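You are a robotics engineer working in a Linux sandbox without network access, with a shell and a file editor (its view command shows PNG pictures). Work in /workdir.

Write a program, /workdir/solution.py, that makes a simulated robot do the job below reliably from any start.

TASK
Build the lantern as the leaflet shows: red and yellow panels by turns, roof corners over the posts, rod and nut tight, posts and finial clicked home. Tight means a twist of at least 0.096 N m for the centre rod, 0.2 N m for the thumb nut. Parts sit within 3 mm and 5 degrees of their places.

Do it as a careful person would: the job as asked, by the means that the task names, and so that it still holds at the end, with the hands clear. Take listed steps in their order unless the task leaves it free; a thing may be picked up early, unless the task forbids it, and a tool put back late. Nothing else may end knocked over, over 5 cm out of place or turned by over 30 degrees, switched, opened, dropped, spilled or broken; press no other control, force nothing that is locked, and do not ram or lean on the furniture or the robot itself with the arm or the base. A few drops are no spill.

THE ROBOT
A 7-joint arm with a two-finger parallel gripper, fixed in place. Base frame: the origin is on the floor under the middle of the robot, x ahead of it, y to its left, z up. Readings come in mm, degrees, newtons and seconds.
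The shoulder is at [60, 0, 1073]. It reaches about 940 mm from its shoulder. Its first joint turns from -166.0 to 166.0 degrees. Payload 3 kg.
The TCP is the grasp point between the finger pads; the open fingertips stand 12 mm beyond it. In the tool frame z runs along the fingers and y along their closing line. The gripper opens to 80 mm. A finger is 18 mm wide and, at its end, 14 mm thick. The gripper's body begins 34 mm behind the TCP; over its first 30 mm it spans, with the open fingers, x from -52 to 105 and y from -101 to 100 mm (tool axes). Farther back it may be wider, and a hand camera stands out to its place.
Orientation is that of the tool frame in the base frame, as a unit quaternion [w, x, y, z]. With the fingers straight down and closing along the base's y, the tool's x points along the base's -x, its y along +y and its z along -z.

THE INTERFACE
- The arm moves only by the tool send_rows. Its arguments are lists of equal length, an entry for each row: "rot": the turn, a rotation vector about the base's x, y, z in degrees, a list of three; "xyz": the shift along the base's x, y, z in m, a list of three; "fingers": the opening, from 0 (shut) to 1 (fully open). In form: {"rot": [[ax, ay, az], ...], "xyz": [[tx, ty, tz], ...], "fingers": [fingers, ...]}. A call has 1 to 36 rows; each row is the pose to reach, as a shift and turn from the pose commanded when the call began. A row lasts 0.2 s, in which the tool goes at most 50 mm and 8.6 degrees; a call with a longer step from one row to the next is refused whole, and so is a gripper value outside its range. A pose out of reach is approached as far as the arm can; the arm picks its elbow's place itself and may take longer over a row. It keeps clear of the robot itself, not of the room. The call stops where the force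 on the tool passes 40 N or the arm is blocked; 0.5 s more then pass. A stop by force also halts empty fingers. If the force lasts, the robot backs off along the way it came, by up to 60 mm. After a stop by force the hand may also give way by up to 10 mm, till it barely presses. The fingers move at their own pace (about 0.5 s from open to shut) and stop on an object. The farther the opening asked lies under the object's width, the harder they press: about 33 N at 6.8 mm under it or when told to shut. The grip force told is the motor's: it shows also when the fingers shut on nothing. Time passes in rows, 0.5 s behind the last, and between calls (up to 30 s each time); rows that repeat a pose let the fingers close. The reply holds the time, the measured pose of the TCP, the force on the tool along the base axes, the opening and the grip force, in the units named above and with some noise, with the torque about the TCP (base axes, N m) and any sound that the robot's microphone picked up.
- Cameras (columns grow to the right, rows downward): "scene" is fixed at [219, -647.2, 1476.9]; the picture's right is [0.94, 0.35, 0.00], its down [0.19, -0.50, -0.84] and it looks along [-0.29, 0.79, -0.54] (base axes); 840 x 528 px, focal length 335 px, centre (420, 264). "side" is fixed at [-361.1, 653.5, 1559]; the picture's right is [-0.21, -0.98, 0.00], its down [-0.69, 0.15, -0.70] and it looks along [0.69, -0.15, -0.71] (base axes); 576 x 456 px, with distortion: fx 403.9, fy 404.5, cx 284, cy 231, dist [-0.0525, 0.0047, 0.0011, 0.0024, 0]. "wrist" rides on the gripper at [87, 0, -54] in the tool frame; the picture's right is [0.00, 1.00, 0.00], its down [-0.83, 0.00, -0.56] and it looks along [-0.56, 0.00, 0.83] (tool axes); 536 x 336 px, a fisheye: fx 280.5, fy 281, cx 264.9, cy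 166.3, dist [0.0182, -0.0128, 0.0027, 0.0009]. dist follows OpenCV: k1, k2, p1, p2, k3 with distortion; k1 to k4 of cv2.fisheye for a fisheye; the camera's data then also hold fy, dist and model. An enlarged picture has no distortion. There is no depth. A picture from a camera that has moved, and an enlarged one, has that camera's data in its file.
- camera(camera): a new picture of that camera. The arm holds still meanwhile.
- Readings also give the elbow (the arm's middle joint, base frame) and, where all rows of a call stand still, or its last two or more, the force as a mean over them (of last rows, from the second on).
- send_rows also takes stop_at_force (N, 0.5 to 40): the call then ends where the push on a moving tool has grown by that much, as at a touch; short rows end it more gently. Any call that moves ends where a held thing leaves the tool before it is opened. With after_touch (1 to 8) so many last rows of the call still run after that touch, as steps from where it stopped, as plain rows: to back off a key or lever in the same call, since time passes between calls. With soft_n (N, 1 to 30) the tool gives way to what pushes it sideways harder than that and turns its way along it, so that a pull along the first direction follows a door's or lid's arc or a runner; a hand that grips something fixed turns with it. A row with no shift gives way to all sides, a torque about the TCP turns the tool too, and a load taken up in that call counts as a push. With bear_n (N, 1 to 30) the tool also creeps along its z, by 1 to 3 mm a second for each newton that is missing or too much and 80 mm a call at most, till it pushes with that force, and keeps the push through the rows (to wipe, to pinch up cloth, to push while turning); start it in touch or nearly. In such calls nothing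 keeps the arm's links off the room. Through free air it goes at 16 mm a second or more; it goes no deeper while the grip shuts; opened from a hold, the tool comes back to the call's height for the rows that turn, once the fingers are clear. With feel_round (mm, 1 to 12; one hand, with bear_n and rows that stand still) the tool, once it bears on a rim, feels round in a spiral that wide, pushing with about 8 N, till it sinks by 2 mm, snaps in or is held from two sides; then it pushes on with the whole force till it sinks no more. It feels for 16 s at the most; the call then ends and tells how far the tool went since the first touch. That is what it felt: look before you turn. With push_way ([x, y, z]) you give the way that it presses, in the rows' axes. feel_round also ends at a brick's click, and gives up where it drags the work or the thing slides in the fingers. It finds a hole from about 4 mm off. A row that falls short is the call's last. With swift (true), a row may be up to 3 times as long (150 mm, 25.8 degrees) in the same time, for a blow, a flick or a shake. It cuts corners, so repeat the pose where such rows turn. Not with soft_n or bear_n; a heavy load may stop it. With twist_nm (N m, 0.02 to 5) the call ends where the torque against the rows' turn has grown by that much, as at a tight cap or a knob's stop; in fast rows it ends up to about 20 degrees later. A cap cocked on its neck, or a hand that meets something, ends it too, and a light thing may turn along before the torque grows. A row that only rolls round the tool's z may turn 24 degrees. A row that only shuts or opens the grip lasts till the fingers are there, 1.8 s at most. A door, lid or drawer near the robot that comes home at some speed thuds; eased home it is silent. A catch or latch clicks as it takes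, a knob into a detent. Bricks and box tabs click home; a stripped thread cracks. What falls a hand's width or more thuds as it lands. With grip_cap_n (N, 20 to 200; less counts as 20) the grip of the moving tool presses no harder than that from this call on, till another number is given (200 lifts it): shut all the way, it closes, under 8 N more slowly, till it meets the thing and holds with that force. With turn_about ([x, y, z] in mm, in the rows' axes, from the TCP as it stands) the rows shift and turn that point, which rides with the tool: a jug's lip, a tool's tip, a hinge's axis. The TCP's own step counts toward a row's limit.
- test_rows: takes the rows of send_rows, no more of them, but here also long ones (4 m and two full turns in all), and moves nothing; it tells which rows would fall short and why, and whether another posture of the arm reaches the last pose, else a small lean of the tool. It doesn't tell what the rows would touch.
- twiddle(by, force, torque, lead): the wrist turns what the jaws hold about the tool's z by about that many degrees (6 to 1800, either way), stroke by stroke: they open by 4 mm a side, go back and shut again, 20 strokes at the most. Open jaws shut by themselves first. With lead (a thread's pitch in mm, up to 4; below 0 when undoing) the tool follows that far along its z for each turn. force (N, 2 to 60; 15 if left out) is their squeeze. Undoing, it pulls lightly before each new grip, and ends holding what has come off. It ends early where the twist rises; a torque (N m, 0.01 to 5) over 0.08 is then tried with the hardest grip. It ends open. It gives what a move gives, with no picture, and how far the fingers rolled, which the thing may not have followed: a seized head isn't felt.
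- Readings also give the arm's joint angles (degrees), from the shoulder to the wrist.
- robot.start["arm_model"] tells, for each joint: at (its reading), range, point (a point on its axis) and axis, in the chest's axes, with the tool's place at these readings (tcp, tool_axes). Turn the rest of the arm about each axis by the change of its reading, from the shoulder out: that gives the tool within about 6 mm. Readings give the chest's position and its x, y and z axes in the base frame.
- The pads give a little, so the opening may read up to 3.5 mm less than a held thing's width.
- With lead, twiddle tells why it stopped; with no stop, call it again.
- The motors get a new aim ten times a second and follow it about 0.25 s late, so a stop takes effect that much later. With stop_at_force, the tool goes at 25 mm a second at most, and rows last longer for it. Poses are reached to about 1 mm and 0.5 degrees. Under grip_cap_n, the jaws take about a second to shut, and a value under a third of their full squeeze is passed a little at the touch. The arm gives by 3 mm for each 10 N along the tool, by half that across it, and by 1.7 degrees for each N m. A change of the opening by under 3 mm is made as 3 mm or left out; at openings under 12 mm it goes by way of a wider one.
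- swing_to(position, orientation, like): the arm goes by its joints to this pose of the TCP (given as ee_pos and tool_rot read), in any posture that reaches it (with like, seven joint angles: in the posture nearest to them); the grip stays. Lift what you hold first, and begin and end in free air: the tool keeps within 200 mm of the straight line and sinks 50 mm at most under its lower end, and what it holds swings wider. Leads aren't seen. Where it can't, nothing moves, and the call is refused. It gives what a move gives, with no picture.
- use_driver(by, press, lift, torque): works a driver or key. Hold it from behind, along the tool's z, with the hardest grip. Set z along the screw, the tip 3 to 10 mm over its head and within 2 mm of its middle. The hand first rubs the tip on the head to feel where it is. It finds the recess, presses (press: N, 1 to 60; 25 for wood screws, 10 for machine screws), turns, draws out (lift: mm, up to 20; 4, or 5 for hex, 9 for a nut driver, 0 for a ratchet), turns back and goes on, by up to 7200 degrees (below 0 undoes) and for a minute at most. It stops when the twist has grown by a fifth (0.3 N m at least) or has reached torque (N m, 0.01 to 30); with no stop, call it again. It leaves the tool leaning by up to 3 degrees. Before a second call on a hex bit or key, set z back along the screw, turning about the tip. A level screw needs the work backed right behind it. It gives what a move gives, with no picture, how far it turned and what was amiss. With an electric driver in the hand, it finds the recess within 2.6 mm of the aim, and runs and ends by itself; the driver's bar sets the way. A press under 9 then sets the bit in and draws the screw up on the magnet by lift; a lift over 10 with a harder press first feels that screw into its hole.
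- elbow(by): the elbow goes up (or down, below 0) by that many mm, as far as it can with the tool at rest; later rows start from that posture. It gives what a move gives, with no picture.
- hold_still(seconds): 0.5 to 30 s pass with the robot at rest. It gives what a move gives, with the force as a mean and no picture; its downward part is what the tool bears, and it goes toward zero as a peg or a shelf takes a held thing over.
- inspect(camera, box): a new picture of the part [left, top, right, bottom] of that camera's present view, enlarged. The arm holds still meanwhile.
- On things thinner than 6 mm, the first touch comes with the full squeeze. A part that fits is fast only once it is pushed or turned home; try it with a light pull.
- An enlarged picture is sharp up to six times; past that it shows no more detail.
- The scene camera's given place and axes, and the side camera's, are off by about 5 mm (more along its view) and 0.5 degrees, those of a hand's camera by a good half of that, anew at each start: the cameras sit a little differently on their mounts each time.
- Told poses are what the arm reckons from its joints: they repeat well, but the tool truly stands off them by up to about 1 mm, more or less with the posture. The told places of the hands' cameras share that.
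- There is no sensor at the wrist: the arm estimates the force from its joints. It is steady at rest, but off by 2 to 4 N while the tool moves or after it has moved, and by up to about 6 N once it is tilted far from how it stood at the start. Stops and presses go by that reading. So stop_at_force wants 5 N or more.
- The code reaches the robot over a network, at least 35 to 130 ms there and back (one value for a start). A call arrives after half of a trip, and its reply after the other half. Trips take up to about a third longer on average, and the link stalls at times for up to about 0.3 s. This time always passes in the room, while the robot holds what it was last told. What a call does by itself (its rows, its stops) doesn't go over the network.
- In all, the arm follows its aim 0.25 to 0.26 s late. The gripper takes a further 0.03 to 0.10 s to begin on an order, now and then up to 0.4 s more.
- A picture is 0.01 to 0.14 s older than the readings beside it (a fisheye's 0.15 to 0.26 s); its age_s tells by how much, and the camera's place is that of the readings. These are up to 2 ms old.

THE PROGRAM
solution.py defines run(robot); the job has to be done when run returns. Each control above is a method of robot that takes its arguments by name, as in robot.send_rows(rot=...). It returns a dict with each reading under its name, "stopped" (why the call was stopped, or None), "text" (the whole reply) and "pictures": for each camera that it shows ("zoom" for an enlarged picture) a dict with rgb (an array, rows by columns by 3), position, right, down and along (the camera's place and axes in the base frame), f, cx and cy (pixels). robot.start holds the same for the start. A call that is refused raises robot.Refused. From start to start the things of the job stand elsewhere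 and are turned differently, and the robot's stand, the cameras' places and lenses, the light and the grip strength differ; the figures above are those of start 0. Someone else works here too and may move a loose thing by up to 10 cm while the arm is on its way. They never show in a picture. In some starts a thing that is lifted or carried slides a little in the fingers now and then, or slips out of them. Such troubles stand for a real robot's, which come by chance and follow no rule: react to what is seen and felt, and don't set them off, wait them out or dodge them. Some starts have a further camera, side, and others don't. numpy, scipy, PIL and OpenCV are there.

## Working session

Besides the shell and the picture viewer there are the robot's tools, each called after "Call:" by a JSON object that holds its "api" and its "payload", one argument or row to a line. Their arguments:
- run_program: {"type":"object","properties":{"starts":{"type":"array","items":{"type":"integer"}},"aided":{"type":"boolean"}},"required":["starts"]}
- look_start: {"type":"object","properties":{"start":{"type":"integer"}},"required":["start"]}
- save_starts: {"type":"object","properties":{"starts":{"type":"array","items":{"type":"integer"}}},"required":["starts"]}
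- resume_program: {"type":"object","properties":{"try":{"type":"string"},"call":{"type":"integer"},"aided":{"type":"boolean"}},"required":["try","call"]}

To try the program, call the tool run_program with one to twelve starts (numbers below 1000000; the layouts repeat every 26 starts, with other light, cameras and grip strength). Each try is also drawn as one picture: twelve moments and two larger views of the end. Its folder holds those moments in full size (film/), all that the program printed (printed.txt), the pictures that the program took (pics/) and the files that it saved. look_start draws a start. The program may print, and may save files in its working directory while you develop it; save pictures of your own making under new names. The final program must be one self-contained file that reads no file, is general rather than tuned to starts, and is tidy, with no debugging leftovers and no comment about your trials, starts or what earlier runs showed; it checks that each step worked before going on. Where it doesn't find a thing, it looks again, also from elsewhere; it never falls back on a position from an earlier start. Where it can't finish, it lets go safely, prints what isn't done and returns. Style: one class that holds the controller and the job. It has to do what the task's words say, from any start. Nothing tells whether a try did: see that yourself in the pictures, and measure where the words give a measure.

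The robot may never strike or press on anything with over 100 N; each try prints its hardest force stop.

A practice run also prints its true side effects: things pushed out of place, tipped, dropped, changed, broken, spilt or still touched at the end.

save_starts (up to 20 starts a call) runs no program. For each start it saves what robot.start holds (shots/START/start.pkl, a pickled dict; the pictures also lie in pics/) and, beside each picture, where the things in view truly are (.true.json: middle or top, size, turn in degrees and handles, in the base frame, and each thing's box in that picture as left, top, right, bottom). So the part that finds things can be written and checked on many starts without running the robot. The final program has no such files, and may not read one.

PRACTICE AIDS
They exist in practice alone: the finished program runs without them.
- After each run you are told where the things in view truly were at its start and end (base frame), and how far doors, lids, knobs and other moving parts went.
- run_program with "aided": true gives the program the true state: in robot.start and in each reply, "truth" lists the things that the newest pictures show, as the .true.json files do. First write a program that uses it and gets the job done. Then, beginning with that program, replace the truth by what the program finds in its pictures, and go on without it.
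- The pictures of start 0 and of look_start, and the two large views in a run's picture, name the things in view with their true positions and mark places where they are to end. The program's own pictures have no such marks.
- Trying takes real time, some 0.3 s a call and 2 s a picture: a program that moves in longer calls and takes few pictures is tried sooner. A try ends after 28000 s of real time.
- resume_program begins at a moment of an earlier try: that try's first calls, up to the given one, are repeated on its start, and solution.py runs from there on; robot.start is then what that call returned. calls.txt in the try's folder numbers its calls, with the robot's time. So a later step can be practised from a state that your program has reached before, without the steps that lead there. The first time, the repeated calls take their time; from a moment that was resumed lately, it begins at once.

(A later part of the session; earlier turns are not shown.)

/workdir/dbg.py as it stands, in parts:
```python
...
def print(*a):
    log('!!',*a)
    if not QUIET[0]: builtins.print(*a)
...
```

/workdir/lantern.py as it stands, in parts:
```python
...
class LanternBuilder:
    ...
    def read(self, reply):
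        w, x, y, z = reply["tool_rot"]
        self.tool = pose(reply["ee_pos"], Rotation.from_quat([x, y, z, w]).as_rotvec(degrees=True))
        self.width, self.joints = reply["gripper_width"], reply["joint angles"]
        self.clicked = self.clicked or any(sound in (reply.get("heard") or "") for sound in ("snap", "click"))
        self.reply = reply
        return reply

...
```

```bash
cd /workdir && wc lantern.py && grep -n "def " lantern.py | wc -l && grep -n "def install" -A75 lantern.py
```

```text
 1802 11146 92115 lantern.py
165
1665:    def install(self, seat):
1666-        """Takes the held part to its seat, fits it and lets go."""
1667-        part, way = self.held, self.way
1668-        for attempt, yaw in enumerate((0, 35, -35)):
1669-            try:
1670-                seat = self.present(seat, yaw)
1671-                home = self.home(seat)
1672-                for gate in way.gates:
1673-                    home = self.enter(home, gate, 15 + 5 * attempt)
1674-                (self.start_thread if way.twist else self.push_home if way.clicks else self.set_down)(home)
1675-                break
1676-            except RuntimeError as trouble:
1677-                if not self.held or attempt == 2:
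1678-                    raise
1679-                print(f"Trying again, as {trouble}.")
1680-                self.draw_out(seat)
1681-                self.unwind()
1682-        self.held, part.seat = None, seat
1683-        part.pose = raised(self.base.pose @ seat, THREAD_LENGTH - 1 if way.twist else 0)
1684-        if part.kind == "roof":
1685-            self.roof_grip = inv(self.base.pose) @ self.tool
1686-        self.grip(way.width + 10)
1687-
1688-    def draw_out(self, seat):
1689-        """Lifts the held part out of the lantern."""
1690-        height = self.home(seat)[2, 3] + self.way.hover - self.aim[2, 3]
1691-        if height > 0 and apart(self.tool @ self.hold, self.base.pose) < 100:
1692-            self.move(raised(self.aim, height), 10)
1693-
1694-    # ------------------------------------------------------------ the whole job
1695-
1696-    def back_off(self, seat):
1697-        """Puts down what is still held, opens the fingers and rises. A part out of its rack goes on the table."""
1698-        try:
1699-            if self.held:
1700-                self.draw_out(seat)
1701-                out_of_rack = self.way.racked and (self.tool @ self.hold)[2, 3] > self.origin[2, 3] + 12
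1702-                self.put_down(self.table_seat() if out_of_rack else self.origin)
1703-        except (RuntimeError, self.robot.Refused) as trouble:
1704-            print(f"Letting go here, as {trouble}.")
1705-            if self.held:
1706-                self.lower(pose(self.table * UP), 15, 3, stop_at_force=8)
1707-                self.held.pose, self.held, self.opening = self.tool @ self.hold, None, self.way.width + 20
1708-        self.grip(self.opening)
1709-        self.rise(50)
1710-
1711-    def table_seat(self):
1712-        """A pose on the table at which the arm can stand the held part."""
1713-        for spot in self.free_spots(self.held, [np.eye(4)]):
1714-            for _, angle in self.seatings(self.held, self.way, spot, inv(self.hold), 3)[:5]:
1715-                there = spot @ spin(angle) @ inv(self.hold)
1716-                if self.can_pass([raised(there, 45), there]):
1717-                    return spot @ spin(angle)
1718-        raise RuntimeError(f"there is no room to put the {self.held.kind} down")
1719-
1720-    def fetch(self, part, seat):
1721-        """Takes a part for its seat. It is looked for anew unless it stands untouched in its rack."""
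1722-        way = HANDLING[part.kind]
1723-        if way.aside:
1724-            self.watch_lantern(way)
1725-        if self.no_thread and part.kind == "nut":
1726-            self.turn_over(part)
1727-        for _ in range(5):
1728-            if self.troubles or not way.racked:
1729-                self.locate(part)
1730-            choice = self.plan(part, way, [self.base.pose @ seat])
1731-            if choice:
1732-                return self.pick(part, way, *choice[:2])
1733-            if self.troubles:
1734-                self.rescue(part)
1735-            self.troubles = max(self.troubles, 1)
1736-            self.unwind()
1737-        raise RuntimeError(f"the {part.kind} does not stay upright")
1738-
1739-    def fasten(self, part):
1740-        """Makes a part that sits on its seat fast, and checks it."""
```

```bash
cd /workdir && cp lantern.py solution.py && cp lantern.py cand_061.py && python3 -c "import ast;ast.parse(open('solution.py').read());print('ok')" && sed -n 1548,1575p solution.py && grep -n -i "open(\|imwrite\|pickle\|truth\|debug\|np.save\|np.load" solution.py
```

```text
ok
        """The tool's poses as it turns a part so far down its thread."""
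        return [raised(turned(self.aim, centre, -angle * UP), -angle / 360 * THREAD_LEAD)
                for angle in np.linspace(0, turn, int(abs(turn) / 8) + 2)]

    def start_thread(self, home):
        """Presses the held part lightly on its thread and gives it most of a turn. The thread then has to
        bear it, or else to hold it against a light pull."""
        if self.lower(home, THREAD_LENGTH + 3, 5, stop_at_force=12) > THREAD_LENGTH + 6:
            raise RuntimeError(f"the {self.held.kind} does not get down to its thread")
        self.lower(home, THREAD_LENGTH - 4.2)
        stroke = self.stroke((self.aim @ self.hold)[:3, 3], self.posture(self.aim)[2] + 100)
        sunk = self.send(stroke) and self.tool[2, 3] < self.aim[2, 3] + 1.9
        self.move(raised(self.aim, self.tool[2, 3] - self.aim[2, 3]))
        self.no_thread = sunk and not self.holds_fast()
        if self.no_thread:
            raise RuntimeError(f"the {self.held.kind} finds no thread")

    def holds_fast(self):
        """Pulls lightly at the held part. Where it stays in the lantern, the pull is eased again."""
        start = self.aim
        comes = self.move(raised(start, 10), 1, stop_at_force=9)
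        if not comes:
            self.move(start, 2)
        return not comes

    def reach_round(self, part, yaw):
        """Brings the open fingers round a part on its thread."""
        way = HANDLING[part.kind]
```

Call:
{"api": "run_program", "payload": {
  "starts": [125,126,127,128,129,130,131,132,133,134,135,136]
}}

```text
start 125: the program ran to its end; ended at 1494 s after 652 calls; force stops 0; side effects: none; picture: runs/061_start125/film.png
truly, at the start (base frame, mm): lantern base middle [463.0, 411.0, 763.0], turned -114.0 degrees; red panel middle [614.0, 300.0, 814.0], turned -135.0 degrees; yellow panel middle [721.0, 194.0, 814.0], turned -135.0 degrees; red panel middle [650.0, 264.0, 814.0], turned -135.0 degrees; yellow panel middle [756.0, 159.0, 814.0], turned -135.0 degrees; red panel middle [685.0, 229.0, 814.0], turned -135.0 degrees; yellow panel middle [792.0, 124.0, 814.0], turned -135.0 degrees; tube lamp middle [711.0, 90.0, 785.0], turned -68.0 degrees; spoked top frame middle [555.0, 147.0, 760.0], turned -45.0 degrees; lantern roof middle [198.0, 495.0, 772.0], turned -45.0 degrees; centre rod middle [134.0, 651.0, 848.0], turned 45.0 degrees; thumb nut middle [607.0, -35.0, 754.0], turned 101.0 degrees; roof finial middle [89.0, 579.0, 759.0], turned -142.0 degrees; corner post middle [188.0, 718.0, 820.0], turned 45.0 degrees; corner post middle [223.0, 682.0, 820.0], turned 45.0 degrees; corner post middle [258.0, 647.0, 820.0], turned 45.0 degrees
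truly, at the end (base frame, mm): lantern base middle [463.0, 412.0, 763.0], turned -114.0 degrees; red panel middle [515.0, 449.0, 822.0], turned -54.0 degrees; yellow panel middle [456.0, 479.0, 822.0], turned -174.0 degrees; red panel middle [401.0, 440.0, 822.0], turned -114.0 degrees; yellow panel middle [524.0, 384.0, 822.0], turned -114.0 degrees; red panel middle [469.0, 345.0, 822.0], turned -174.0 degrees; yellow panel middle [408.0, 372.0, 822.0], turned -54.0 degrees; tube lamp middle [462.0, 412.0, 811.0], turned -32.0 degrees; spoked top frame middle [463.0, 411.0, 896.0], turned 6.0 degrees; lantern roof middle [462.0, 413.0, 925.0], turned -54.0 degrees; centre rod middle [463.0, 412.0, 875.0], turned 113.0 degrees; thumb nut middle [463.0, 412.0, 955.0], turned -114.0 degrees; roof finial middle [463.0, 412.0, 981.0], turned -136.0 degrees; corner post middle [431.0, 340.0, 828.0], turned 4.0 degrees; corner post middle [385.0, 403.0, 828.0], turned 7.0 degrees; corner post middle [508.0, 349.0, 828.0], turned 36.0 degrees
The lantern is built.

start 126: the program ran to its end; ended at 1501 s after 649 calls; force stops 0; side effects: none; picture: runs/061_start126/film.png
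truly, at the start (base frame, mm): lantern base middle [451.0, 398.0, 763.0], turned -56.0 degrees; red panel middle [640.0, 322.0, 814.0], turned -135.0 degrees; yellow panel middle [746.0, 216.0, 814.0], turned -135.0 degrees; red panel middle [675.0, 286.0, 814.0], turned -135.0 degrees; yellow panel middle [781.0, 180.0, 814.0], turned -135.0 degrees; red panel middle [711.0, 251.0, 814.0], turned -135.0 degrees; yellow panel middle [817.0, 145.0, 814.0], turned -135.0 degrees; tube lamp middle [751.0, 93.0, 785.0], turned -137.0 degrees; spoked top frame middle [580.0, 170.0, 760.0], turned -45.0 degrees; lantern roof middle [233.0, 530.0, 772.0], turned -45.0 degrees; centre rod middle [170.0, 686.0, 848.0], turned 45.0 degrees; thumb nut middle [669.0, 82.0, 754.0], turned 13.0 degrees; roof finial middle [103.0, 606.0, 759.0], turned -142.0 degrees; corner post middle [223.0, 753.0, 820.0], turned 45.0 degrees; corner post middle [258.0, 718.0, 820.0], turned 45.0 degrees; corner post middle [294.0, 682.0, 820.0], turned 45.0 degrees
truly, at the end (base frame, mm): lantern base middle [453.0, 397.0, 763.0], turned -58.0 degrees; red panel middle [510.0, 433.0, 822.0], turned -59.0 degrees; yellow panel middle [451.0, 465.0, 822.0], turned -178.0 degrees; red panel middle [394.0, 429.0, 822.0], turned -119.0 degrees; yellow panel middle [513.0, 364.0, 822.0], turned -118.0 degrees; red panel middle [454.0, 329.0, 822.0], turned -178.0 degrees; yellow panel middle [396.0, 362.0, 822.0], turned -58.0 degrees; tube lamp middle [452.0, 397.0, 811.0], turned -105.0 degrees; spoked top frame middle [453.0, 398.0, 896.0], turned 2.0 degrees; lantern roof middle [453.0, 397.0, 925.0], turned -58.0 degrees; centre rod middle [453.0, 397.0, 875.0], turned 117.0 degrees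; thumb nut middle [453.0, 397.0, 955.0], turned 115.0 degrees; roof finial middle [453.0, 397.0, 981.0], turned -140.0 degrees; corner post middle [416.0, 329.0, 828.0], turned 0.0 degrees; corner post middle [375.0, 395.0, 828.0], turned 17.0 degrees; corner post middle [494.0, 331.0, 828.0], turned 17.0 degrees
The lantern is built.

start 127: the program ran to its end; ended at 1843 s after 902 calls; force stops 0; side effects: none; picture: runs/061_start127/film.png
truly, at the start (base frame, mm): lantern base middle [525.0, 367.0, 763.0], turned -29.0 degrees; red panel middle [658.0, 266.0, 814.0], turned -134.0 degrees; yellow panel middle [765.0, 161.0, 814.0], turned -134.0 degrees; red panel middle [694.0, 231.0, 814.0], turned -134.0 degrees; yellow panel middle [801.0, 127.0, 814.0], turned -134.0 degrees; red panel middle [729.0, 196.0, 814.0], turned -134.0 degrees; yellow panel middle [837.0, 92.0, 814.0], turned -134.0 degrees; tube lamp middle [739.0, 27.0, 785.0], turned -44.0 degrees; spoked top frame middle [600.0, 113.0, 760.0], turned -44.0 degrees; lantern roof middle [244.0, 477.0, 772.0], turned -46.0 degrees; centre rod middle [184.0, 634.0, 848.0], turned 44.0 degrees; thumb nut middle [778.0, 67.0, 754.0], turned 42.0 degrees; roof finial middle [125.0, 561.0, 759.0], turned -131.0 degrees; corner post middle [239.0, 700.0, 820.0], turned 44.0 degrees; corner post middle [273.0, 664.0, 820.0], turned 44.0 degrees; corner post middle [308.0, 628.0, 820.0], turned 44.0 degrees
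truly, at the end (base frame, mm): lantern base middle [525.0, 367.0, 763.0], turned -29.0 degrees; red panel middle [559.0, 426.0, 822.0], turned 151.0 degrees; yellow panel middle [593.0, 368.0, 822.0], turned -89.0 degrees; red panel middle [560.0, 309.0, 822.0], turned -149.0 degrees; yellow panel middle [490.0, 424.0, 822.0], turned -149.0 degrees; red panel middle [458.0, 365.0, 822.0], turned -89.0 degrees; yellow panel middle [493.0, 307.0, 822.0], turned 151.0 degrees; tube lamp middle [525.0, 366.0, 811.0], turned 1.0 degrees; spoked top frame middle [525.0, 367.0, 896.0], turned -29.0 degrees; lantern roof middle [526.0, 367.0, 925.0], turned -89.0 degrees; centre rod middle [525.0, 367.0, 875.0], turned 108.0 degrees; thumb nut middle [525.0, 367.0, 955.0], turned 141.0 degrees; roof finial middle [525.0, 367.0, 981.0], turned -140.0 degrees; corner post middle [458.0, 327.0, 828.0], turned 16.0 degrees; corner post middle [527.0, 289.0, 828.0], turned 1.0 degrees; corner post middle [457.0, 405.0, 828.0], turned 61.0 degrees
Trying again, as the lamp does not come to rest on its seat.
Trying again, as the post slipped out of the fingers.
Trying again, as the roof slipped out of the fingers.
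The lantern is built.

start 128: the program ran to its end; ended at 1842 s after 804 calls; force stops 0; side effects: none; picture: runs/061_start128/film.png
truly, at the start (base frame, mm): lantern base middle [360.0, 441.0, 763.0], turned -153.0 degrees; red panel middle [535.0, 354.0, 814.0], turned -128.0 degrees; yellow panel middle [653.0, 261.0, 814.0], turned -128.0 degrees; red panel middle [574.0, 323.0, 814.0], turned -128.0 degrees; yellow panel middle [692.0, 230.0, 814.0], turned -128.0 degrees; red panel middle [613.0, 292.0, 814.0], turned -128.0 degrees; yellow panel middle [731.0, 199.0, 814.0], turned -128.0 degrees; tube lamp middle [617.0, 143.0, 785.0], turned -113.0 degrees; spoked top frame middle [493.0, 197.0, 760.0], turned -38.0 degrees; lantern roof middle [127.0, 566.0, 772.0], turned -45.0 degrees; centre rod middle [64.0, 721.0, 848.0], turned 45.0 degrees; thumb nut middle [549.0, 73.0, 754.0], turned 47.0 degrees; roof finial middle [-10.0, 647.0, 764.0], turned 45.0 degrees; corner post middle [117.0, 788.0, 820.0], turned 45.0 degrees; corner post middle [152.0, 753.0, 820.0], turned 45.0 degrees; corner post middle [188.0, 718.0, 820.0], turned 45.0 degrees
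truly, at the end (base frame, mm): lantern base middle [360.0, 441.0, 763.0], turned -153.0 degrees; red panel middle [396.0, 498.0, 822.0], turned -33.0 degrees; yellow panel middle [428.0, 438.0, 822.0], turned -93.0 degrees; red panel middle [391.0, 381.0, 822.0], turned -153.0 degrees; yellow panel middle [329.0, 501.0, 822.0], turned -153.0 degrees; red panel middle [293.0, 444.0, 822.0], turned -93.0 degrees; yellow panel middle [323.0, 384.0, 822.0], turned -33.0 degrees; tube lamp middle [360.0, 440.0, 811.0], turned -69.0 degrees; spoked top frame middle [360.0, 441.0, 896.0], turned 28.0 degrees; lantern roof middle [361.0, 440.0, 925.0], turned -92.0 degrees; centre rod middle [360.0, 441.0, 875.0], turned 122.0 degrees; thumb nut middle [360.0, 441.0, 955.0], turned 173.0 degrees; roof finial middle [360.0, 441.0, 981.0], turned -3.0 degrees; corner post middle [291.0, 405.0, 828.0], turned 26.0 degrees; corner post middle [356.0, 363.0, 828.0], turned 11.0 degrees; corner post middle [295.0, 483.0, 828.0], turned 26.0 degrees
Trying again, as the lamp is not where it was.
Trying again, as the red panel does not come to rest on its seat.
Trying again, as the red panel does not come to rest on its seat.
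Trying again, as the red panel does not come to rest on its seat.
The lantern is built.

start 129: the program ran to its end; ended at 1588 s after 715 calls; force stops 0; side effects: none; picture: runs/061_start129/film.png
truly, at the start (base frame, mm): lantern base middle [453.0, 455.0, 763.0], turned 86.0 degrees; red panel middle [605.0, 357.0, 814.0], turned -135.0 degrees; yellow panel middle [711.0, 251.0, 814.0], turned -135.0 degrees; red panel middle [640.0, 322.0, 814.0], turned -135.0 degrees; yellow panel middle [746.0, 216.0, 814.0], turned -135.0 degrees; red panel middle [675.0, 286.0, 814.0], turned -135.0 degrees; yellow panel middle [781.0, 180.0, 814.0], turned -135.0 degrees; tube lamp middle [690.0, 141.0, 785.0], turned 41.0 degrees; spoked top frame middle [544.0, 205.0, 760.0], turned -45.0 degrees; lantern roof middle [198.0, 566.0, 772.0], turned -45.0 degrees; centre rod middle [134.0, 721.0, 848.0], turned 45.0 degrees; thumb nut middle [585.0, 31.0, 754.0], turned 98.0 degrees; roof finial middle [53.0, 620.0, 759.0], turned 69.0 degrees; corner post middle [187.0, 788.0, 820.0], turned 45.0 degrees; corner post middle [223.0, 753.0, 820.0], turned 45.0 degrees; corner post middle [258.0, 718.0, 820.0], turned 45.0 degrees
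truly, at the end (base frame, mm): lantern base middle [454.0, 454.0, 763.0], turned 86.0 degrees; red panel middle [491.0, 510.0, 822.0], turned -34.0 degrees; yellow panel middle [521.0, 449.0, 822.0], turned -95.0 degrees; red panel middle [483.0, 393.0, 822.0], turned -154.0 degrees; yellow panel middle [423.0, 517.0, 822.0], turned -154.0 degrees; red panel middle [386.0, 459.0, 822.0], turned -94.0 degrees; yellow panel middle [416.0, 398.0, 822.0], turned -34.0 degrees; tube lamp middle [454.0, 453.0, 811.0], turned 83.0 degrees; spoked top frame middle [453.0, 455.0, 896.0], turned 26.0 degrees; lantern roof middle [454.0, 453.0, 925.0], turned -94.0 degrees; centre rod middle [454.0, 454.0, 875.0], turned 120.0 degrees; thumb nut middle [454.0, 454.0, 955.0], turned -153.0 degrees; roof finial middle [454.0, 454.0, 981.0], turned -13.0 degrees; corner post middle [383.0, 420.0, 828.0], turned 24.0 degrees; corner post middle [448.0, 376.0, 828.0], turned 9.0 degrees; corner post middle [389.0, 498.0, 828.0], turned 40.0 degrees
Trying again, as the post is badly held.
Letting go here, as the post is badly held.
Trying again, as the roof does not come to rest on its seat.
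Trying again, as the finial slipped out of the fingers.
The lantern is built.

start 130: the program ran to its end; ended at 1556 s after 679 calls; force stops 0; side effects: none; picture: runs/061_start130/film.png
truly, at the start (base frame, mm): lantern base middle [444.0, 513.0, 763.0], turned -124.0 degrees; red panel middle [596.0, 412.0, 814.0], turned -133.0 degrees; yellow panel middle [704.0, 309.0, 814.0], turned -133.0 degrees; red panel middle [632.0, 377.0, 814.0], turned -133.0 degrees; yellow panel middle [741.0, 274.0, 814.0], turned -133.0 degrees; red panel middle [668.0, 343.0, 814.0], turned -133.0 degrees; yellow panel middle [777.0, 240.0, 814.0], turned -133.0 degrees; tube lamp middle [638.0, 130.0, 785.0], turned 79.0 degrees; spoked top frame middle [539.0, 258.0, 760.0], turned -43.0 degrees; lantern roof middle [198.0, 636.0, 772.0], turned -46.0 degrees; centre rod middle [137.0, 793.0, 848.0], turned 44.0 degrees; thumb nut middle [602.0, 85.0, 754.0], turned 56.0 degrees; roof finial middle [35.0, 696.0, 759.0], turned -135.0 degrees; corner post middle [191.0, 859.0, 820.0], turned 44.0 degrees; corner post middle [226.0, 823.0, 820.0], turned 44.0 degrees; corner post middle [261.0, 787.0, 820.0], turned 44.0 degrees
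truly, at the end (base frame, mm): lantern base middle [444.0, 513.0, 763.0], turned -124.0 degrees; red panel middle [505.0, 542.0, 822.0], turned -64.0 degrees; yellow panel middle [449.0, 580.0, 822.0], turned 176.0 degrees; red panel middle [388.0, 550.0, 822.0], turned -124.0 degrees; yellow panel middle [502.0, 473.0, 822.0], turned -124.0 degrees; red panel middle [439.0, 443.0, 822.0], turned 176.0 degrees; yellow panel middle [384.0, 482.0, 822.0], turned -64.0 degrees; tube lamp middle [445.0, 513.0, 811.0], turned 108.0 degrees; spoked top frame middle [445.0, 513.0, 896.0], turned -64.0 degrees; lantern roof middle [445.0, 512.0, 925.0], turned -64.0 degrees; centre rod middle [444.0, 513.0, 875.0], turned 123.0 degrees; thumb nut middle [444.0, 513.0, 955.0], turned 166.0 degrees; roof finial middle [444.0, 513.0, 981.0], turned -132.0 degrees; corner post middle [401.0, 448.0, 828.0], turned 9.0 degrees; corner post middle [367.0, 518.0, 828.0], turned 26.0 degrees; corner post middle [479.0, 442.0, 828.0], turned 26.0 degrees
Trying again, as the lamp is not where it was.
Trying again, as the frame slipped out of the fingers.
The lantern is built.

start 131: the program ran to its end; ended at 1543 s after 683 calls; force stops 0; side effects: none; picture: runs/061_start131/film.png
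truly, at the start (base frame, mm): lantern base middle [573.0, 429.0, 763.0], turned 6.0 degrees; red panel middle [711.0, 322.0, 814.0], turned -135.0 degrees; yellow panel middle [817.0, 215.0, 814.0], turned -135.0 degrees; red panel middle [746.0, 286.0, 814.0], turned -135.0 degrees; yellow panel middle [852.0, 180.0, 814.0], turned -135.0 degrees; red panel middle [781.0, 251.0, 814.0], turned -135.0 degrees; yellow panel middle [887.0, 145.0, 814.0], turned -135.0 degrees; tube lamp middle [776.0, 114.0, 785.0], turned 148.0 degrees; spoked top frame middle [651.0, 170.0, 760.0], turned -45.0 degrees; lantern roof middle [304.0, 530.0, 772.0], turned -45.0 degrees; centre rod middle [241.0, 686.0, 848.0], turned 45.0 degrees; thumb nut middle [725.0, 18.0, 754.0], turned 45.0 degrees; roof finial middle [167.0, 581.0, 759.0], turned -122.0 degrees; corner post middle [294.0, 753.0, 820.0], turned 45.0 degrees; corner post middle [329.0, 718.0, 820.0], turned 45.0 degrees; corner post middle [364.0, 682.0, 820.0], turned 45.0 degrees
truly, at the end (base frame, mm): lantern base middle [573.0, 429.0, 763.0], turned 6.0 degrees; red panel middle [628.0, 469.0, 822.0], turned -54.0 degrees; yellow panel middle [566.0, 497.0, 822.0], turned -174.0 degrees; red panel middle [511.0, 457.0, 822.0], turned -114.0 degrees; yellow panel middle [637.0, 401.0, 822.0], turned -114.0 degrees; red panel middle [581.0, 363.0, 822.0], turned -174.0 degrees; yellow panel middle [519.0, 390.0, 822.0], turned -54.0 degrees; tube lamp middle [574.0, 429.0, 811.0], turned -177.0 degrees; spoked top frame middle [573.0, 430.0, 896.0], turned 6.0 degrees; lantern roof middle [573.0, 430.0, 925.0], turned -55.0 degrees; centre rod middle [573.0, 429.0, 875.0], turned 126.0 degrees;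 thumb nut middle [573.0, 430.0, 955.0], turned 143.0 degrees; roof finial middle [573.0, 430.0, 981.0], turned -140.0 degrees; corner post middle [541.0, 358.0, 828.0], turned 6.0 degrees; corner post middle [495.0, 421.0, 828.0], turned 21.0 degrees; corner post middle [619.0, 366.0, 828.0], turned 21.0 degrees
The lantern is built.

start 132: the program ran to its end; ended at 1690 s after 725 calls; force stops 0; side effects: none; picture: runs/061_start132/film.png
truly, at the start (base frame, mm): lantern base middle [408.0, 455.0, 763.0], turned -49.0 degrees; red panel middle [569.0, 392.0, 814.0], turned -135.0 degrees; yellow panel middle [675.0, 286.0, 814.0], turned -135.0 degrees; red panel middle [605.0, 357.0, 814.0], turned -135.0 degrees; yellow panel middle [711.0, 251.0, 814.0], turned -135.0 degrees; red panel middle [640.0, 322.0, 814.0], turned -135.0 degrees; yellow panel middle [746.0, 216.0, 814.0], turned -135.0 degrees; tube lamp middle [683.0, 177.0, 785.0], turned -90.0 degrees; spoked top frame middle [509.0, 240.0, 760.0], turned -45.0 degrees; lantern roof middle [189.0, 616.0, 772.0], turned -41.0 degrees; centre rod middle [114.0, 767.0, 848.0], turned 49.0 degrees; thumb nut middle [610.0, 155.0, 754.0], turned 115.0 degrees; roof finial middle [53.0, 668.0, 759.0], turned -149.0 degrees; corner post middle [162.0, 837.0, 820.0], turned 49.0 degrees; corner post middle [200.0, 805.0, 820.0], turned 49.0 degrees; corner post middle [238.0, 772.0, 820.0], turned 49.0 degrees
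truly, at the end (base frame, mm): lantern base middle [408.0, 455.0, 763.0], turned -49.0 degrees; red panel middle [459.0, 499.0, 822.0], turned -49.0 degrees; yellow panel middle [395.0, 522.0, 822.0], turned -169.0 degrees; red panel middle [344.0, 477.0, 822.0], turned -109.0 degrees; yellow panel middle [471.0, 433.0, 822.0], turned -109.0 degrees; red panel middle [420.0, 389.0, 822.0], turned -169.0 degrees; yellow panel middle [357.0, 411.0, 822.0], turned -49.0 degrees; tube lamp middle [407.0, 456.0, 811.0], turned -42.0 degrees; spoked top frame middle [408.0, 456.0, 896.0], turned -50.0 degrees; lantern roof middle [408.0, 455.0, 925.0], turned -53.0 degrees; centre rod middle [408.0, 455.0, 875.0], turned 128.0 degrees; thumb nut middle [408.0, 455.0, 955.0], turned -158.0 degrees; roof finial middle [408.0, 455.0, 981.0], turned -92.0 degrees; corner post middle [382.0, 382.0, 828.0], turned 26.0 degrees; corner post middle [331.0, 441.0, 828.0], turned 26.0 degrees; corner post middle [459.0, 396.0, 828.0], turned 26.0 degrees
Trying again, as the lamp does not come to rest on its seat.
Trying again, as the roof has turned with the nut.
The lantern is built.

start 133: the program ran to its end; ended at 1678 s after 665 calls; force stops 0; side effects: none; picture: runs/061_start133/film.png
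truly, at the start (base frame, mm): lantern base middle [401.0, 460.0, 763.0], turned -156.0 degrees; red panel middle [534.0, 357.0, 814.0], turned -135.0 degrees; yellow panel middle [640.0, 251.0, 814.0], turned -135.0 degrees; red panel middle [569.0, 322.0, 814.0], turned -135.0 degrees; yellow panel middle [675.0, 216.0, 814.0], turned -135.0 degrees; red panel middle [605.0, 286.0, 814.0], turned -135.0 degrees; yellow panel middle [711.0, 180.0, 814.0], turned -135.0 degrees; tube lamp middle [599.0, 81.0, 785.0], turned 66.0 degrees; spoked top frame middle [474.0, 205.0, 760.0], turned -45.0 degrees; lantern roof middle [109.0, 567.0, 772.0], turned -121.0 degrees; centre rod middle [64.0, 721.0, 848.0], turned 45.0 degrees; thumb nut middle [548.0, 53.0, 754.0], turned 45.0 degrees; roof finial middle [-10.0, 647.0, 764.0], turned 45.0 degrees; corner post middle [117.0, 788.0, 820.0], turned 45.0 degrees; corner post middle [152.0, 753.0, 820.0], turned 45.0 degrees; corner post middle [188.0, 718.0, 820.0], turned 45.0 degrees
truly, at the end (base frame, mm): lantern base middle [402.0, 459.0, 763.0], turned -156.0 degrees; red panel middle [442.0, 514.0, 822.0], turned -36.0 degrees; yellow panel middle [469.0, 452.0, 822.0], turned -96.0 degrees; red panel middle [429.0, 397.0, 822.0], turned -156.0 degrees; yellow panel middle [375.0, 521.0, 822.0], turned -156.0 degrees; red panel middle [335.0, 466.0, 822.0], turned -96.0 degrees; yellow panel middle [363.0, 404.0, 822.0], turned -36.0 degrees; tube lamp middle [403.0, 459.0, 811.0], turned 102.0 degrees; spoked top frame middle [403.0, 459.0, 896.0], turned -36.0 degrees; lantern roof middle [402.0, 460.0, 925.0], turned -158.0 degrees; centre rod middle [402.0, 459.0, 875.0], turned 119.0 degrees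; thumb nut middle [402.0, 459.0, 955.0], turned 171.0 degrees; roof finial middle [402.0, 459.0, 981.0], turned -9.0 degrees; corner post middle [331.0, 428.0, 828.0], turned 21.0 degrees; corner post middle [394.0, 382.0, 828.0], turned 7.0 degrees; corner post middle [339.0, 505.0, 828.0], turned 21.0 degrees
The lantern is built.

start 134: the program ran to its end; ended at 1214 s after 453 calls; force stops 0; side effects: none; picture: runs/061_start134/film.png
truly, at the start (base frame, mm): lantern base middle [379.0, 477.0, 763.0], turned -52.0 degrees; red panel middle [569.0, 392.0, 814.0], turned -135.0 degrees; yellow panel middle [675.0, 286.0, 814.0], turned -135.0 degrees; red panel middle [605.0, 357.0, 814.0], turned -135.0 degrees; yellow panel middle [711.0, 251.0, 814.0], turned -135.0 degrees; red panel middle [640.0, 322.0, 814.0], turned -135.0 degrees; yellow panel middle [746.0, 216.0, 814.0], turned -135.0 degrees; tube lamp middle [680.0, 163.0, 785.0], turned 57.0 degrees; spoked top frame middle [509.0, 240.0, 760.0], turned -45.0 degrees; lantern roof middle [167.0, 611.0, 772.0], turned 128.0 degrees; centre rod middle [99.0, 757.0, 848.0], turned 45.0 degrees; thumb nut middle [577.0, 119.0, 754.0], turned 65.0 degrees; roof finial middle [25.0, 682.0, 764.0], turned 45.0 degrees; corner post middle [152.0, 824.0, 820.0], turned 45.0 degrees; corner post middle [187.0, 788.0, 820.0], turned 45.0 degrees; corner post middle [223.0, 753.0, 820.0], turned 45.0 degrees
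truly, at the end (base frame, mm): lantern base middle [380.0, 477.0, 763.0], turned -52.0 degrees; red panel middle [433.0, 519.0, 822.0], turned -52.0 degrees; yellow panel middle [488.0, 423.0, 746.0], turned 160.0 degrees; red panel middle [317.0, 502.0, 822.0], turned -112.0 degrees; yellow panel middle [711.0, 251.0, 814.0], turned -135.0 degrees; red panel middle [389.0, 410.0, 822.0], turned -172.0 degrees; yellow panel middle [746.0, 216.0, 814.0], turned -135.0 degrees; tube lamp middle [381.0, 477.0, 811.0], turned 80.0 degrees; spoked top frame middle [509.0, 240.0, 760.0], turned -45.0 degrees; lantern roof middle [167.0, 611.0, 772.0], turned 128.0 degrees; centre rod middle [380.0, 477.0, 874.0], turned 131.0 degrees; thumb nut middle [577.0, 119.0, 754.0], turned 65.0 degrees; roof finial middle [25.0, 682.0, 764.0], turned 45.0 degrees; corner post middle [350.0, 405.0, 828.0], turned 6.0 degrees; corner post middle [302.0, 466.0, 828.0], turned 4.0 degrees; corner post middle [428.0, 416.0, 828.0], turned 21.0 degrees
Trying again, as the yellow panel slipped out of the fingers.
Trying again, as the arm finds no way to take the yellow panel.
Trying again, as the arm finds no way to take the yellow panel.
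Trying again, as the arm finds no way to take the yellow panel.
Trying again, as the arm finds no way to take the yellow panel.
Trying again, as the arm finds no way to take the yellow panel.
Trying again, as the arm finds no way to take the yellow panel.
Trying again, as the arm finds no way to take the yellow panel.
Stopped, as the yellow panel could not be fitted. Not fitted: yellow panel, yellow panel, yellow panel, frame, roof, nut, finial.

start 135: the program ran to its end; ended at 1633 s after 694 calls; force stops 0; side effects: none; picture: runs/061_start135/film.png
truly, at the start (base frame, mm): lantern base middle [509.0, 417.0, 763.0], turned -44.0 degrees; red panel middle [668.0, 347.0, 814.0], turned -135.0 degrees; yellow panel middle [775.0, 241.0, 814.0], turned -135.0 degrees; red panel middle [704.0, 312.0, 814.0], turned -135.0 degrees; yellow panel middle [811.0, 206.0, 814.0], turned -135.0 degrees; red panel middle [739.0, 276.0, 814.0], turned -135.0 degrees; yellow panel middle [846.0, 171.0, 814.0], turned -135.0 degrees; tube lamp middle [734.0, 83.0, 785.0], turned 115.0 degrees; spoked top frame middle [609.0, 194.0, 760.0], turned -45.0 degrees; lantern roof middle [246.0, 588.0, 772.0], turned 46.0 degrees; centre rod middle [205.0, 721.0, 848.0], turned 45.0 degrees; thumb nut middle [662.0, 65.0, 754.0], turned 22.0 degrees; roof finial middle [131.0, 647.0, 764.0], turned 45.0 degrees; corner post middle [258.0, 788.0, 820.0], turned 45.0 degrees; corner post middle [293.0, 753.0, 820.0], turned 45.0 degrees; corner post middle [329.0, 718.0, 820.0], turned 45.0 degrees
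truly, at the end (base frame, mm): lantern base middle [509.0, 418.0, 763.0], turned -44.0 degrees; red panel middle [557.0, 466.0, 822.0], turned -43.0 degrees; yellow panel middle [575.0, 402.0, 822.0], turned -104.0 degrees; red panel middle [527.0, 353.0, 822.0], turned -163.0 degrees; yellow panel middle [490.0, 483.0, 822.0], turned -164.0 degrees; red panel middle [446.0, 433.0, 822.0], turned -104.0 degrees; yellow panel middle [462.0, 369.0, 822.0], turned -44.0 degrees; tube lamp middle [509.0, 419.0, 811.0], turned 146.0 degrees; spoked top frame middle [509.0, 417.0, 896.0], turned 16.0 degrees; lantern roof middle [510.0, 418.0, 925.0], turned 17.0 degrees; centre rod middle [509.0, 418.0, 875.0], turned 110.0 degrees; thumb nut middle [509.0, 418.0, 955.0], turned 137.0 degrees; roof finial middle [509.0, 418.0, 981.0], turned 3.0 degrees; corner post middle [434.0, 396.0, 828.0], turned 32.0 degrees; corner post middle [491.0, 342.0, 828.0], turned 17.0 degrees; corner post middle [453.0, 472.0, 828.0], turned 32.0 degrees
Trying again, as the roof has turned with the nut.
The lantern is built.

start 136: the program ran to its end; ended at 1575 s after 669 calls; force stops 0; side effects: none; picture: runs/061_start136/film.png
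truly, at the start (base frame, mm): lantern base middle [496.0, 475.0, 763.0], turned 142.0 degrees; red panel middle [640.0, 394.0, 814.0], turned -126.0 degrees; yellow panel middle [761.0, 305.0, 814.0], turned -126.0 degrees; red panel middle [681.0, 364.0, 814.0], turned -126.0 degrees; yellow panel middle [802.0, 275.0, 814.0], turned -126.0 degrees; red panel middle [721.0, 335.0, 814.0], turned -126.0 degrees; yellow panel middle [842.0, 246.0, 814.0], turned -126.0 degrees; tube lamp middle [754.0, 201.0, 785.0], turned -161.0 degrees; spoked top frame middle [604.0, 234.0, 760.0], turned -36.0 degrees; lantern roof middle [253.0, 631.0, 772.0], turned -47.0 degrees; centre rod middle [196.0, 789.0, 848.0], turned 43.0 degrees; thumb nut middle [705.0, 125.0, 754.0], turned -4.0 degrees; roof finial middle [88.0, 667.0, 759.0], turned -88.0 degrees; corner post middle [251.0, 854.0, 820.0], turned 43.0 degrees; corner post middle [285.0, 817.0, 820.0], turned 43.0 degrees; corner post middle [319.0, 780.0, 820.0], turned 43.0 degrees
truly, at the end (base frame, mm): lantern base middle [496.0, 475.0, 763.0], turned 142.0 degrees; red panel middle [538.0, 529.0, 822.0], turned -38.0 degrees; yellow panel middle [563.0, 466.0, 822.0], turned -98.0 degrees; red panel middle [521.0, 413.0, 822.0], turned -158.0 degrees; yellow panel middle [470.0, 538.0, 822.0], turned -158.0 degrees; red panel middle [429.0, 485.0, 822.0], turned -98.0 degrees; yellow panel middle [455.0, 422.0, 822.0], turned -38.0 degrees; tube lamp middle [496.0, 475.0, 811.0], turned -124.0 degrees; spoked top frame middle [496.0, 475.0, 896.0], turned 22.0 degrees; lantern roof middle [496.0, 475.0, 925.0], turned -99.0 degrees; centre rod middle [496.0, 475.0, 875.0], turned 127.0 degrees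; thumb nut middle [496.0, 475.0, 955.0], turned 122.0 degrees; roof finial middle [496.0, 475.0, 981.0], turned -105.0 degrees; corner post middle [424.0, 446.0, 828.0], turned 7.0 degrees; corner post middle [486.0, 398.0, 828.0], turned 22.0 degrees; corner post middle [435.0, 523.0, 828.0], turned -8.0 degrees
Trying again, as the roof is not where it was.
The lantern is built.
```

```bash
cd /workdir && cp solution.py good_061.py && rm -rf src_061 && cp -r src src_061 && cat sm2 && ./sm2 061; ls runs/061_start134; cat runs/061_start134/printed.txt | tail -20
```

```text
#!/usr/bin/env python3
import sys,re,glob
for d in sorted(sum([glob.glob('runs/%s*'%a) for a in sys.argv[1:]],[])):
    steps=[]
    for l in open(d+'/log.txt'):
        l=l.rstrip()
        if l.startswith('--- step'): w=l.split(); steps.append(['%s%s'%(w[2],w[3][:3])])
        elif not steps: continue
        elif l.startswith('!! DEV DROP'): steps[-1].append('LOW' if 'LOW' in l else 'DROP')
        elif l.startswith('!!'):
            t=l[3:].replace('Trying again, as the ','')
            if 'slipped' in t and steps[-1][-1] in('LOW','DROP'): continue
            steps[-1].append('<'+re.sub(r'(red |yellow )?panel |post |rod |lamp |nut |finial |roof |frame ','',t)[:34]+'>')
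        elif l.startswith(' plan') and 'NONE' not in l: steps[-1].append(re.search(r' (H|\d) pick',l).group(1))
        elif 'left the tool' in l: steps[-1].append('SLIP')
        elif 'passed its limit' in l: steps[-1].append('FORCE'+l.split()[0])
        elif 'short' in l and 'test_rows' not in l: steps[-1].append('SHORT'+l.split()[0])
    print(d[5:]); [print('  ',*s) for s in steps if s[1:]!=['H']]
calls.txt
film
film.png
pics
printed.txt
solution.py
Trying again, as the yellow panel slipped out of the fingers.
Trying again, as the arm finds no way to take the yellow panel.
Trying again, as the arm finds no way to take the yellow panel.
Trying again, as the arm finds no way to take the yellow panel.
Trying again, as the arm finds no way to take the yellow panel.
Trying again, as the arm finds no way to take the yellow panel.
Trying again, as the arm finds no way to take the yellow panel.
Trying again, as the arm finds no way to take the yellow panel.
Stopped, as the yellow panel could not be fitted. Not fitted: yellow panel, yellow panel, yellow panel, frame, roof, nut, finial.Traceback (most recent call last):
  File "/workdir/./sm2", line 5, in <module>
    for l in open(d+'/log.txt'):
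             ~~~~^^^^^^^^^^^^^^
FileNotFoundError: [Errno 2] No such file or directory: 'runs/061_start125/log.txt'
```

View /workdir/runs/061_start134/film.png

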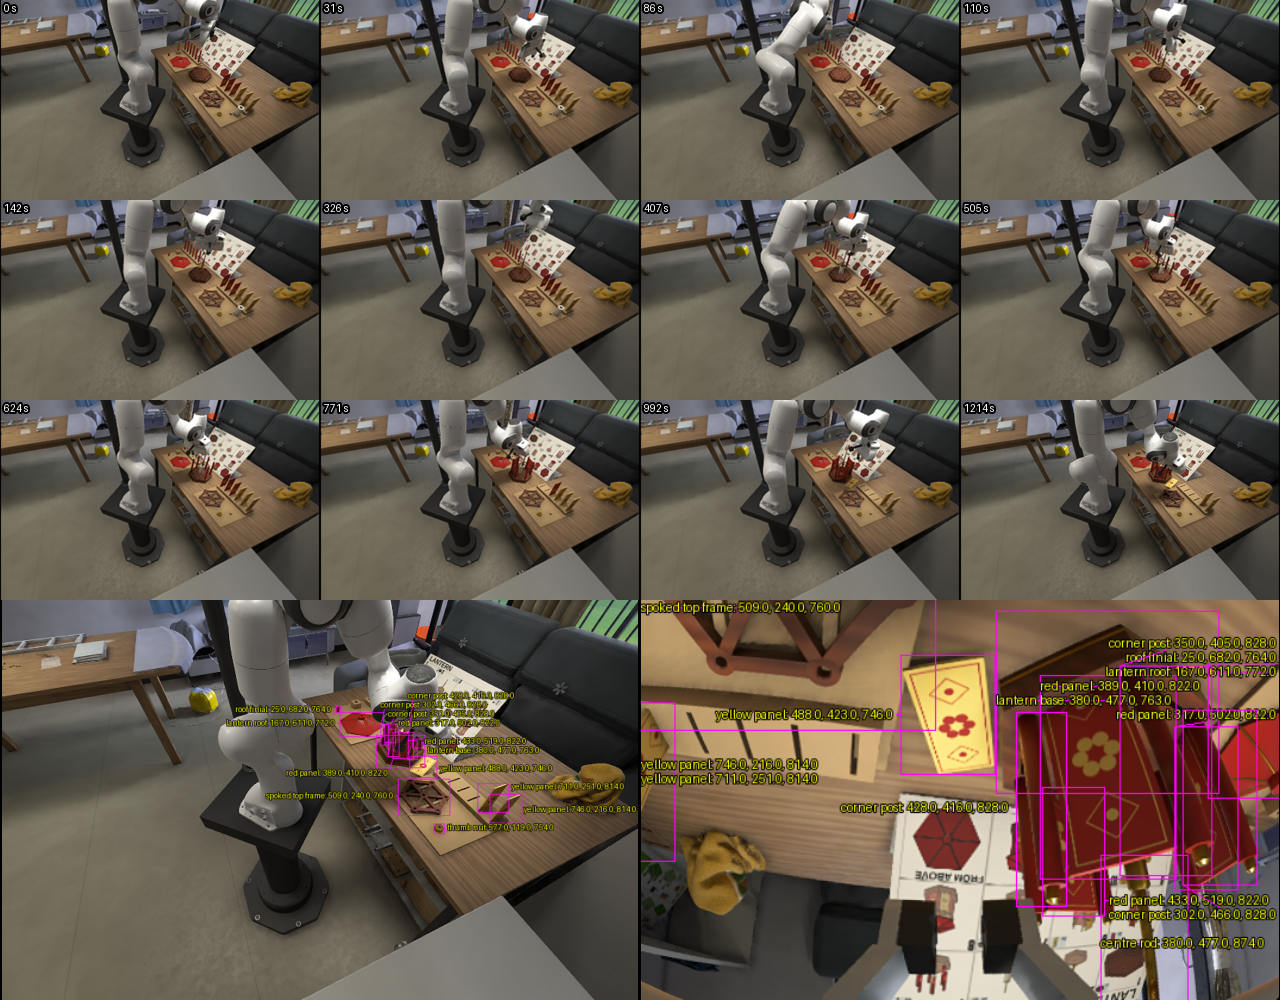

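```bash
cd /workdir && ls src && grep -n "def " solution.py | sed -n 60,170p
```

```text
a_geo.py
b2_handling.py
b_shapes.py
c_sight.py
d_class.py
e_job.py
f_steps.py
g_run.py
z_dev.py
596:def fit_outline(views, model, start, spread, about=None, others=(), mount_spread=(0,) * 6):
607:    def where(state):
610:    def shown(state, view, points):
614:    def sights_at(state):
629:    def polished(move):
653:def colour_cloud(maps, places):
662:def attitudes(model, steepest):
670:def self_cover(maps, model, where):
677:def colour_places(maps, model, rests, places, count):
718:    def __init__(self, robot):
747:    def read(self, reply):
755:    def rows(self, poses):
760:    def send(self, poses, **options):
773:    def lose(self):
780:    def posture(self, tool):
787:    def path(self, start, goal, step=40.0, turn_step=7.0):
801:    def move(self, goal, step=40.0, **options):
804:    def grip(self, opening):
808:    def climb(self, height):
819:    def unwind(self, thoroughly=True):
834:    def stretch(self, tool):
839:    def cramped(self, tool):
843:    def in_reach(self, tool):
852:    def can_pass(self, waypoints):
860:    def solids(self, *without):
866:    def clearance(points, solids, ground=-np.inf, most=30.0):
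877:    def wrist_room(self, tool, solids):
885:    def above_things(self, tool):
891:    def route(self, goal):
898:        def room(tool):
901:        def clear(start, end, margin):
915:    def travel(self, goal):
925:    def pass_through(self, waypoints):
935:    def stances(self, part, where, grasp, rise, opening, best_yaw=20, slack=0):
961:    def view_of(self, picture):
972:    def look(self):
975:    def look_at(self, points, margin=8.0):
988:    def viewpoint(self, target, yaw, lean, distance):
993:    def fit(self, views, thing, start, spread, parts=(), **options):
1000:    def colour_maps(self, kind, views, without):
1007:    def search(self, kind, views, rests, places, spread, without=None, hints=()):
1020:    def high_pose(self, azimuth, radius=400.0, lean=5.0):
1024:    def overview(self, *where):
1028:    def floor_plan(self, step):
1033:    def table_places(self, views, centre, reach):
1040:    def bare_places(self, views):
1045:    def find_base(self):
1061:    def calibrate(self):
1083:    def ahead(self):
1086:    def table_view(self, side, lean=5.0):
1091:    def survey(self, kinds):
1109:    def rests(self, kind):
1125:    def unracked(self, row, views):
1138:    def loose(self, kind):
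1141:    def look_round(self, centre, radius, distance):
1148:    def best_match(self, part, views, places, hints=()):
1159:    def settle(self, part, views, start):
1179:    def measure_loose(self, part, where):
1199:    def locate(self, part):
1219:    def seatings(self, part, way, where, grasp, slack):
1223:    def plan(self, part, way, goals):
1240:    def pick(self, part, way, turn, grasp):
1274:    def check_grip(self):
1281:    def measure_hold(self):
1292:        def merit(found):
1311:    def free_spots(self, part, rests):
1316:    def put_down(self, where):
1327:    def handy_spots(self, part, regrasp):
1337:    def reposition(self, part, regrasp, goals):
1350:    def rescue(self, part):
1360:    def pushes(self, part):
1379:    def nudge(self, part):
1398:    def turn_over(self, part):
1410:    def built(self, kinds):
1415:    def measure_lantern(self, guides, spread, reach=0, least_shift=0):
1432:    def watch_lantern(self, way, yaw=0):
1447:    def suit_arm(self, seat):
1455:    def present(self, seat, yaw):
1471:    def home(self, seat):
1477:    def line_up(self, goal):
1486:    def lower(self, home, height, step=2.0, **options):
1491:    def rise(self, height):
1494:    def enter(self, home, gate, tries):
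1510:    def set_down(self, home):
1519:    def push_home(self, home):
1531:    def press_home(self, part):
1547:    def stroke(self, centre, turn):
1552:    def start_thread(self, home):
1565:    def holds_fast(self):
1573:    def reach_round(self, part, yaw):
1582:    def loosen(self, part):
1589:    def twiddle(self, part, by, torque):
1600:    def tighten(self, part):
1615:    def misplacement(self, part):
1624:    def confirm(self, part, tolerance=3):
1635:    def roof_turn(self):
1648:    def square_roof(self):
1665:    def install(self, seat):
1688:    def draw_out(self, seat):
1696:    def back_off(self, seat):
1711:    def table_seat(self):
1720:    def fetch(self, part, seat):
1739:    def fasten(self, part):
1756:    def fill(self, kind, seat):
1779:    def build(self):
1796:def run(robot):
```

```bash
cd /workdir && tail -75 runs/061_start134/calls.txt | cut -c1-170
```

```text
379 869.7 s send_rows
380 869.8 s inspect
381 873.8 s send_rows
382 873.9 s inspect
383 876.5 s send_rows
384 876.5 s camera
385 904.0 s send_rows
386 904.0 s inspect
387 907.7 s send_rows
388 907.7 s inspect
389 910.7 s send_rows
390 910.8 s inspect
391 942.2 s send_rows
392 943.7 s send_rows
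393 943.8 s test_rows
394 946.5 s send_rows
395 948.5 s swing_to
396 951.1 s send_rows
397 951.1 s inspect
398 953.6 s send_rows
399 953.6 s inspect
400 956.4 s send_rows
401 956.4 s inspect
402 987.8 s send_rows
403 989.4 s send_rows
404 992.0 s send_rows
405 994.5 s send_rows
406 994.6 s inspect
407 998.1 s send_rows
408 999.6 s send_rows
409 999.7 s inspect
410 1002.4 s send_rows
411 1002.4 s inspect
412 1033.8 s send_rows
413 1035.3 s send_rows
414 1035.4 s test_rows
415 1037.8 s send_rows
416 1039.8 s swing_to
417 1042.4 s send_rows
418 1042.5 s inspect
419 1046.8 s send_rows
420 1048.3 s send_rows
421 1048.3 s inspect
422 1051.3 s send_rows
423 1051.5 s inspect
424 1082.8 s send_rows
425 1084.4 s send_rows
426 1087.0 s send_rows
427 1087.0 s inspect
428 1089.0 s send_rows
429 1089.1 s inspect
430 1091.7 s send_rows
431 1091.7 s inspect
432 1123.1 s send_rows
433 1124.6 s send_rows
434 1124.7 s test_rows
435 1127.1 s send_rows
436 1129.0 s swing_to
437 1131.6 s send_rows
438 1131.7 s inspect
439 1135.5 s send_rows
440 1137.5 s send_rows
441 1137.5 s inspect
442 1140.6 s send_rows
443 1140.7 s inspect
444 1172.0 s send_rows
445 1173.6 s send_rows
446 1176.0 s send_rows
447 1176.0 s inspect
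448 1178.2 s send_rows
449 1178.3 s inspect
450 1180.8 s send_rows
451 1180.8 s inspect
452 1212.2 s send_rows
453 1213.7 s send_rows
```

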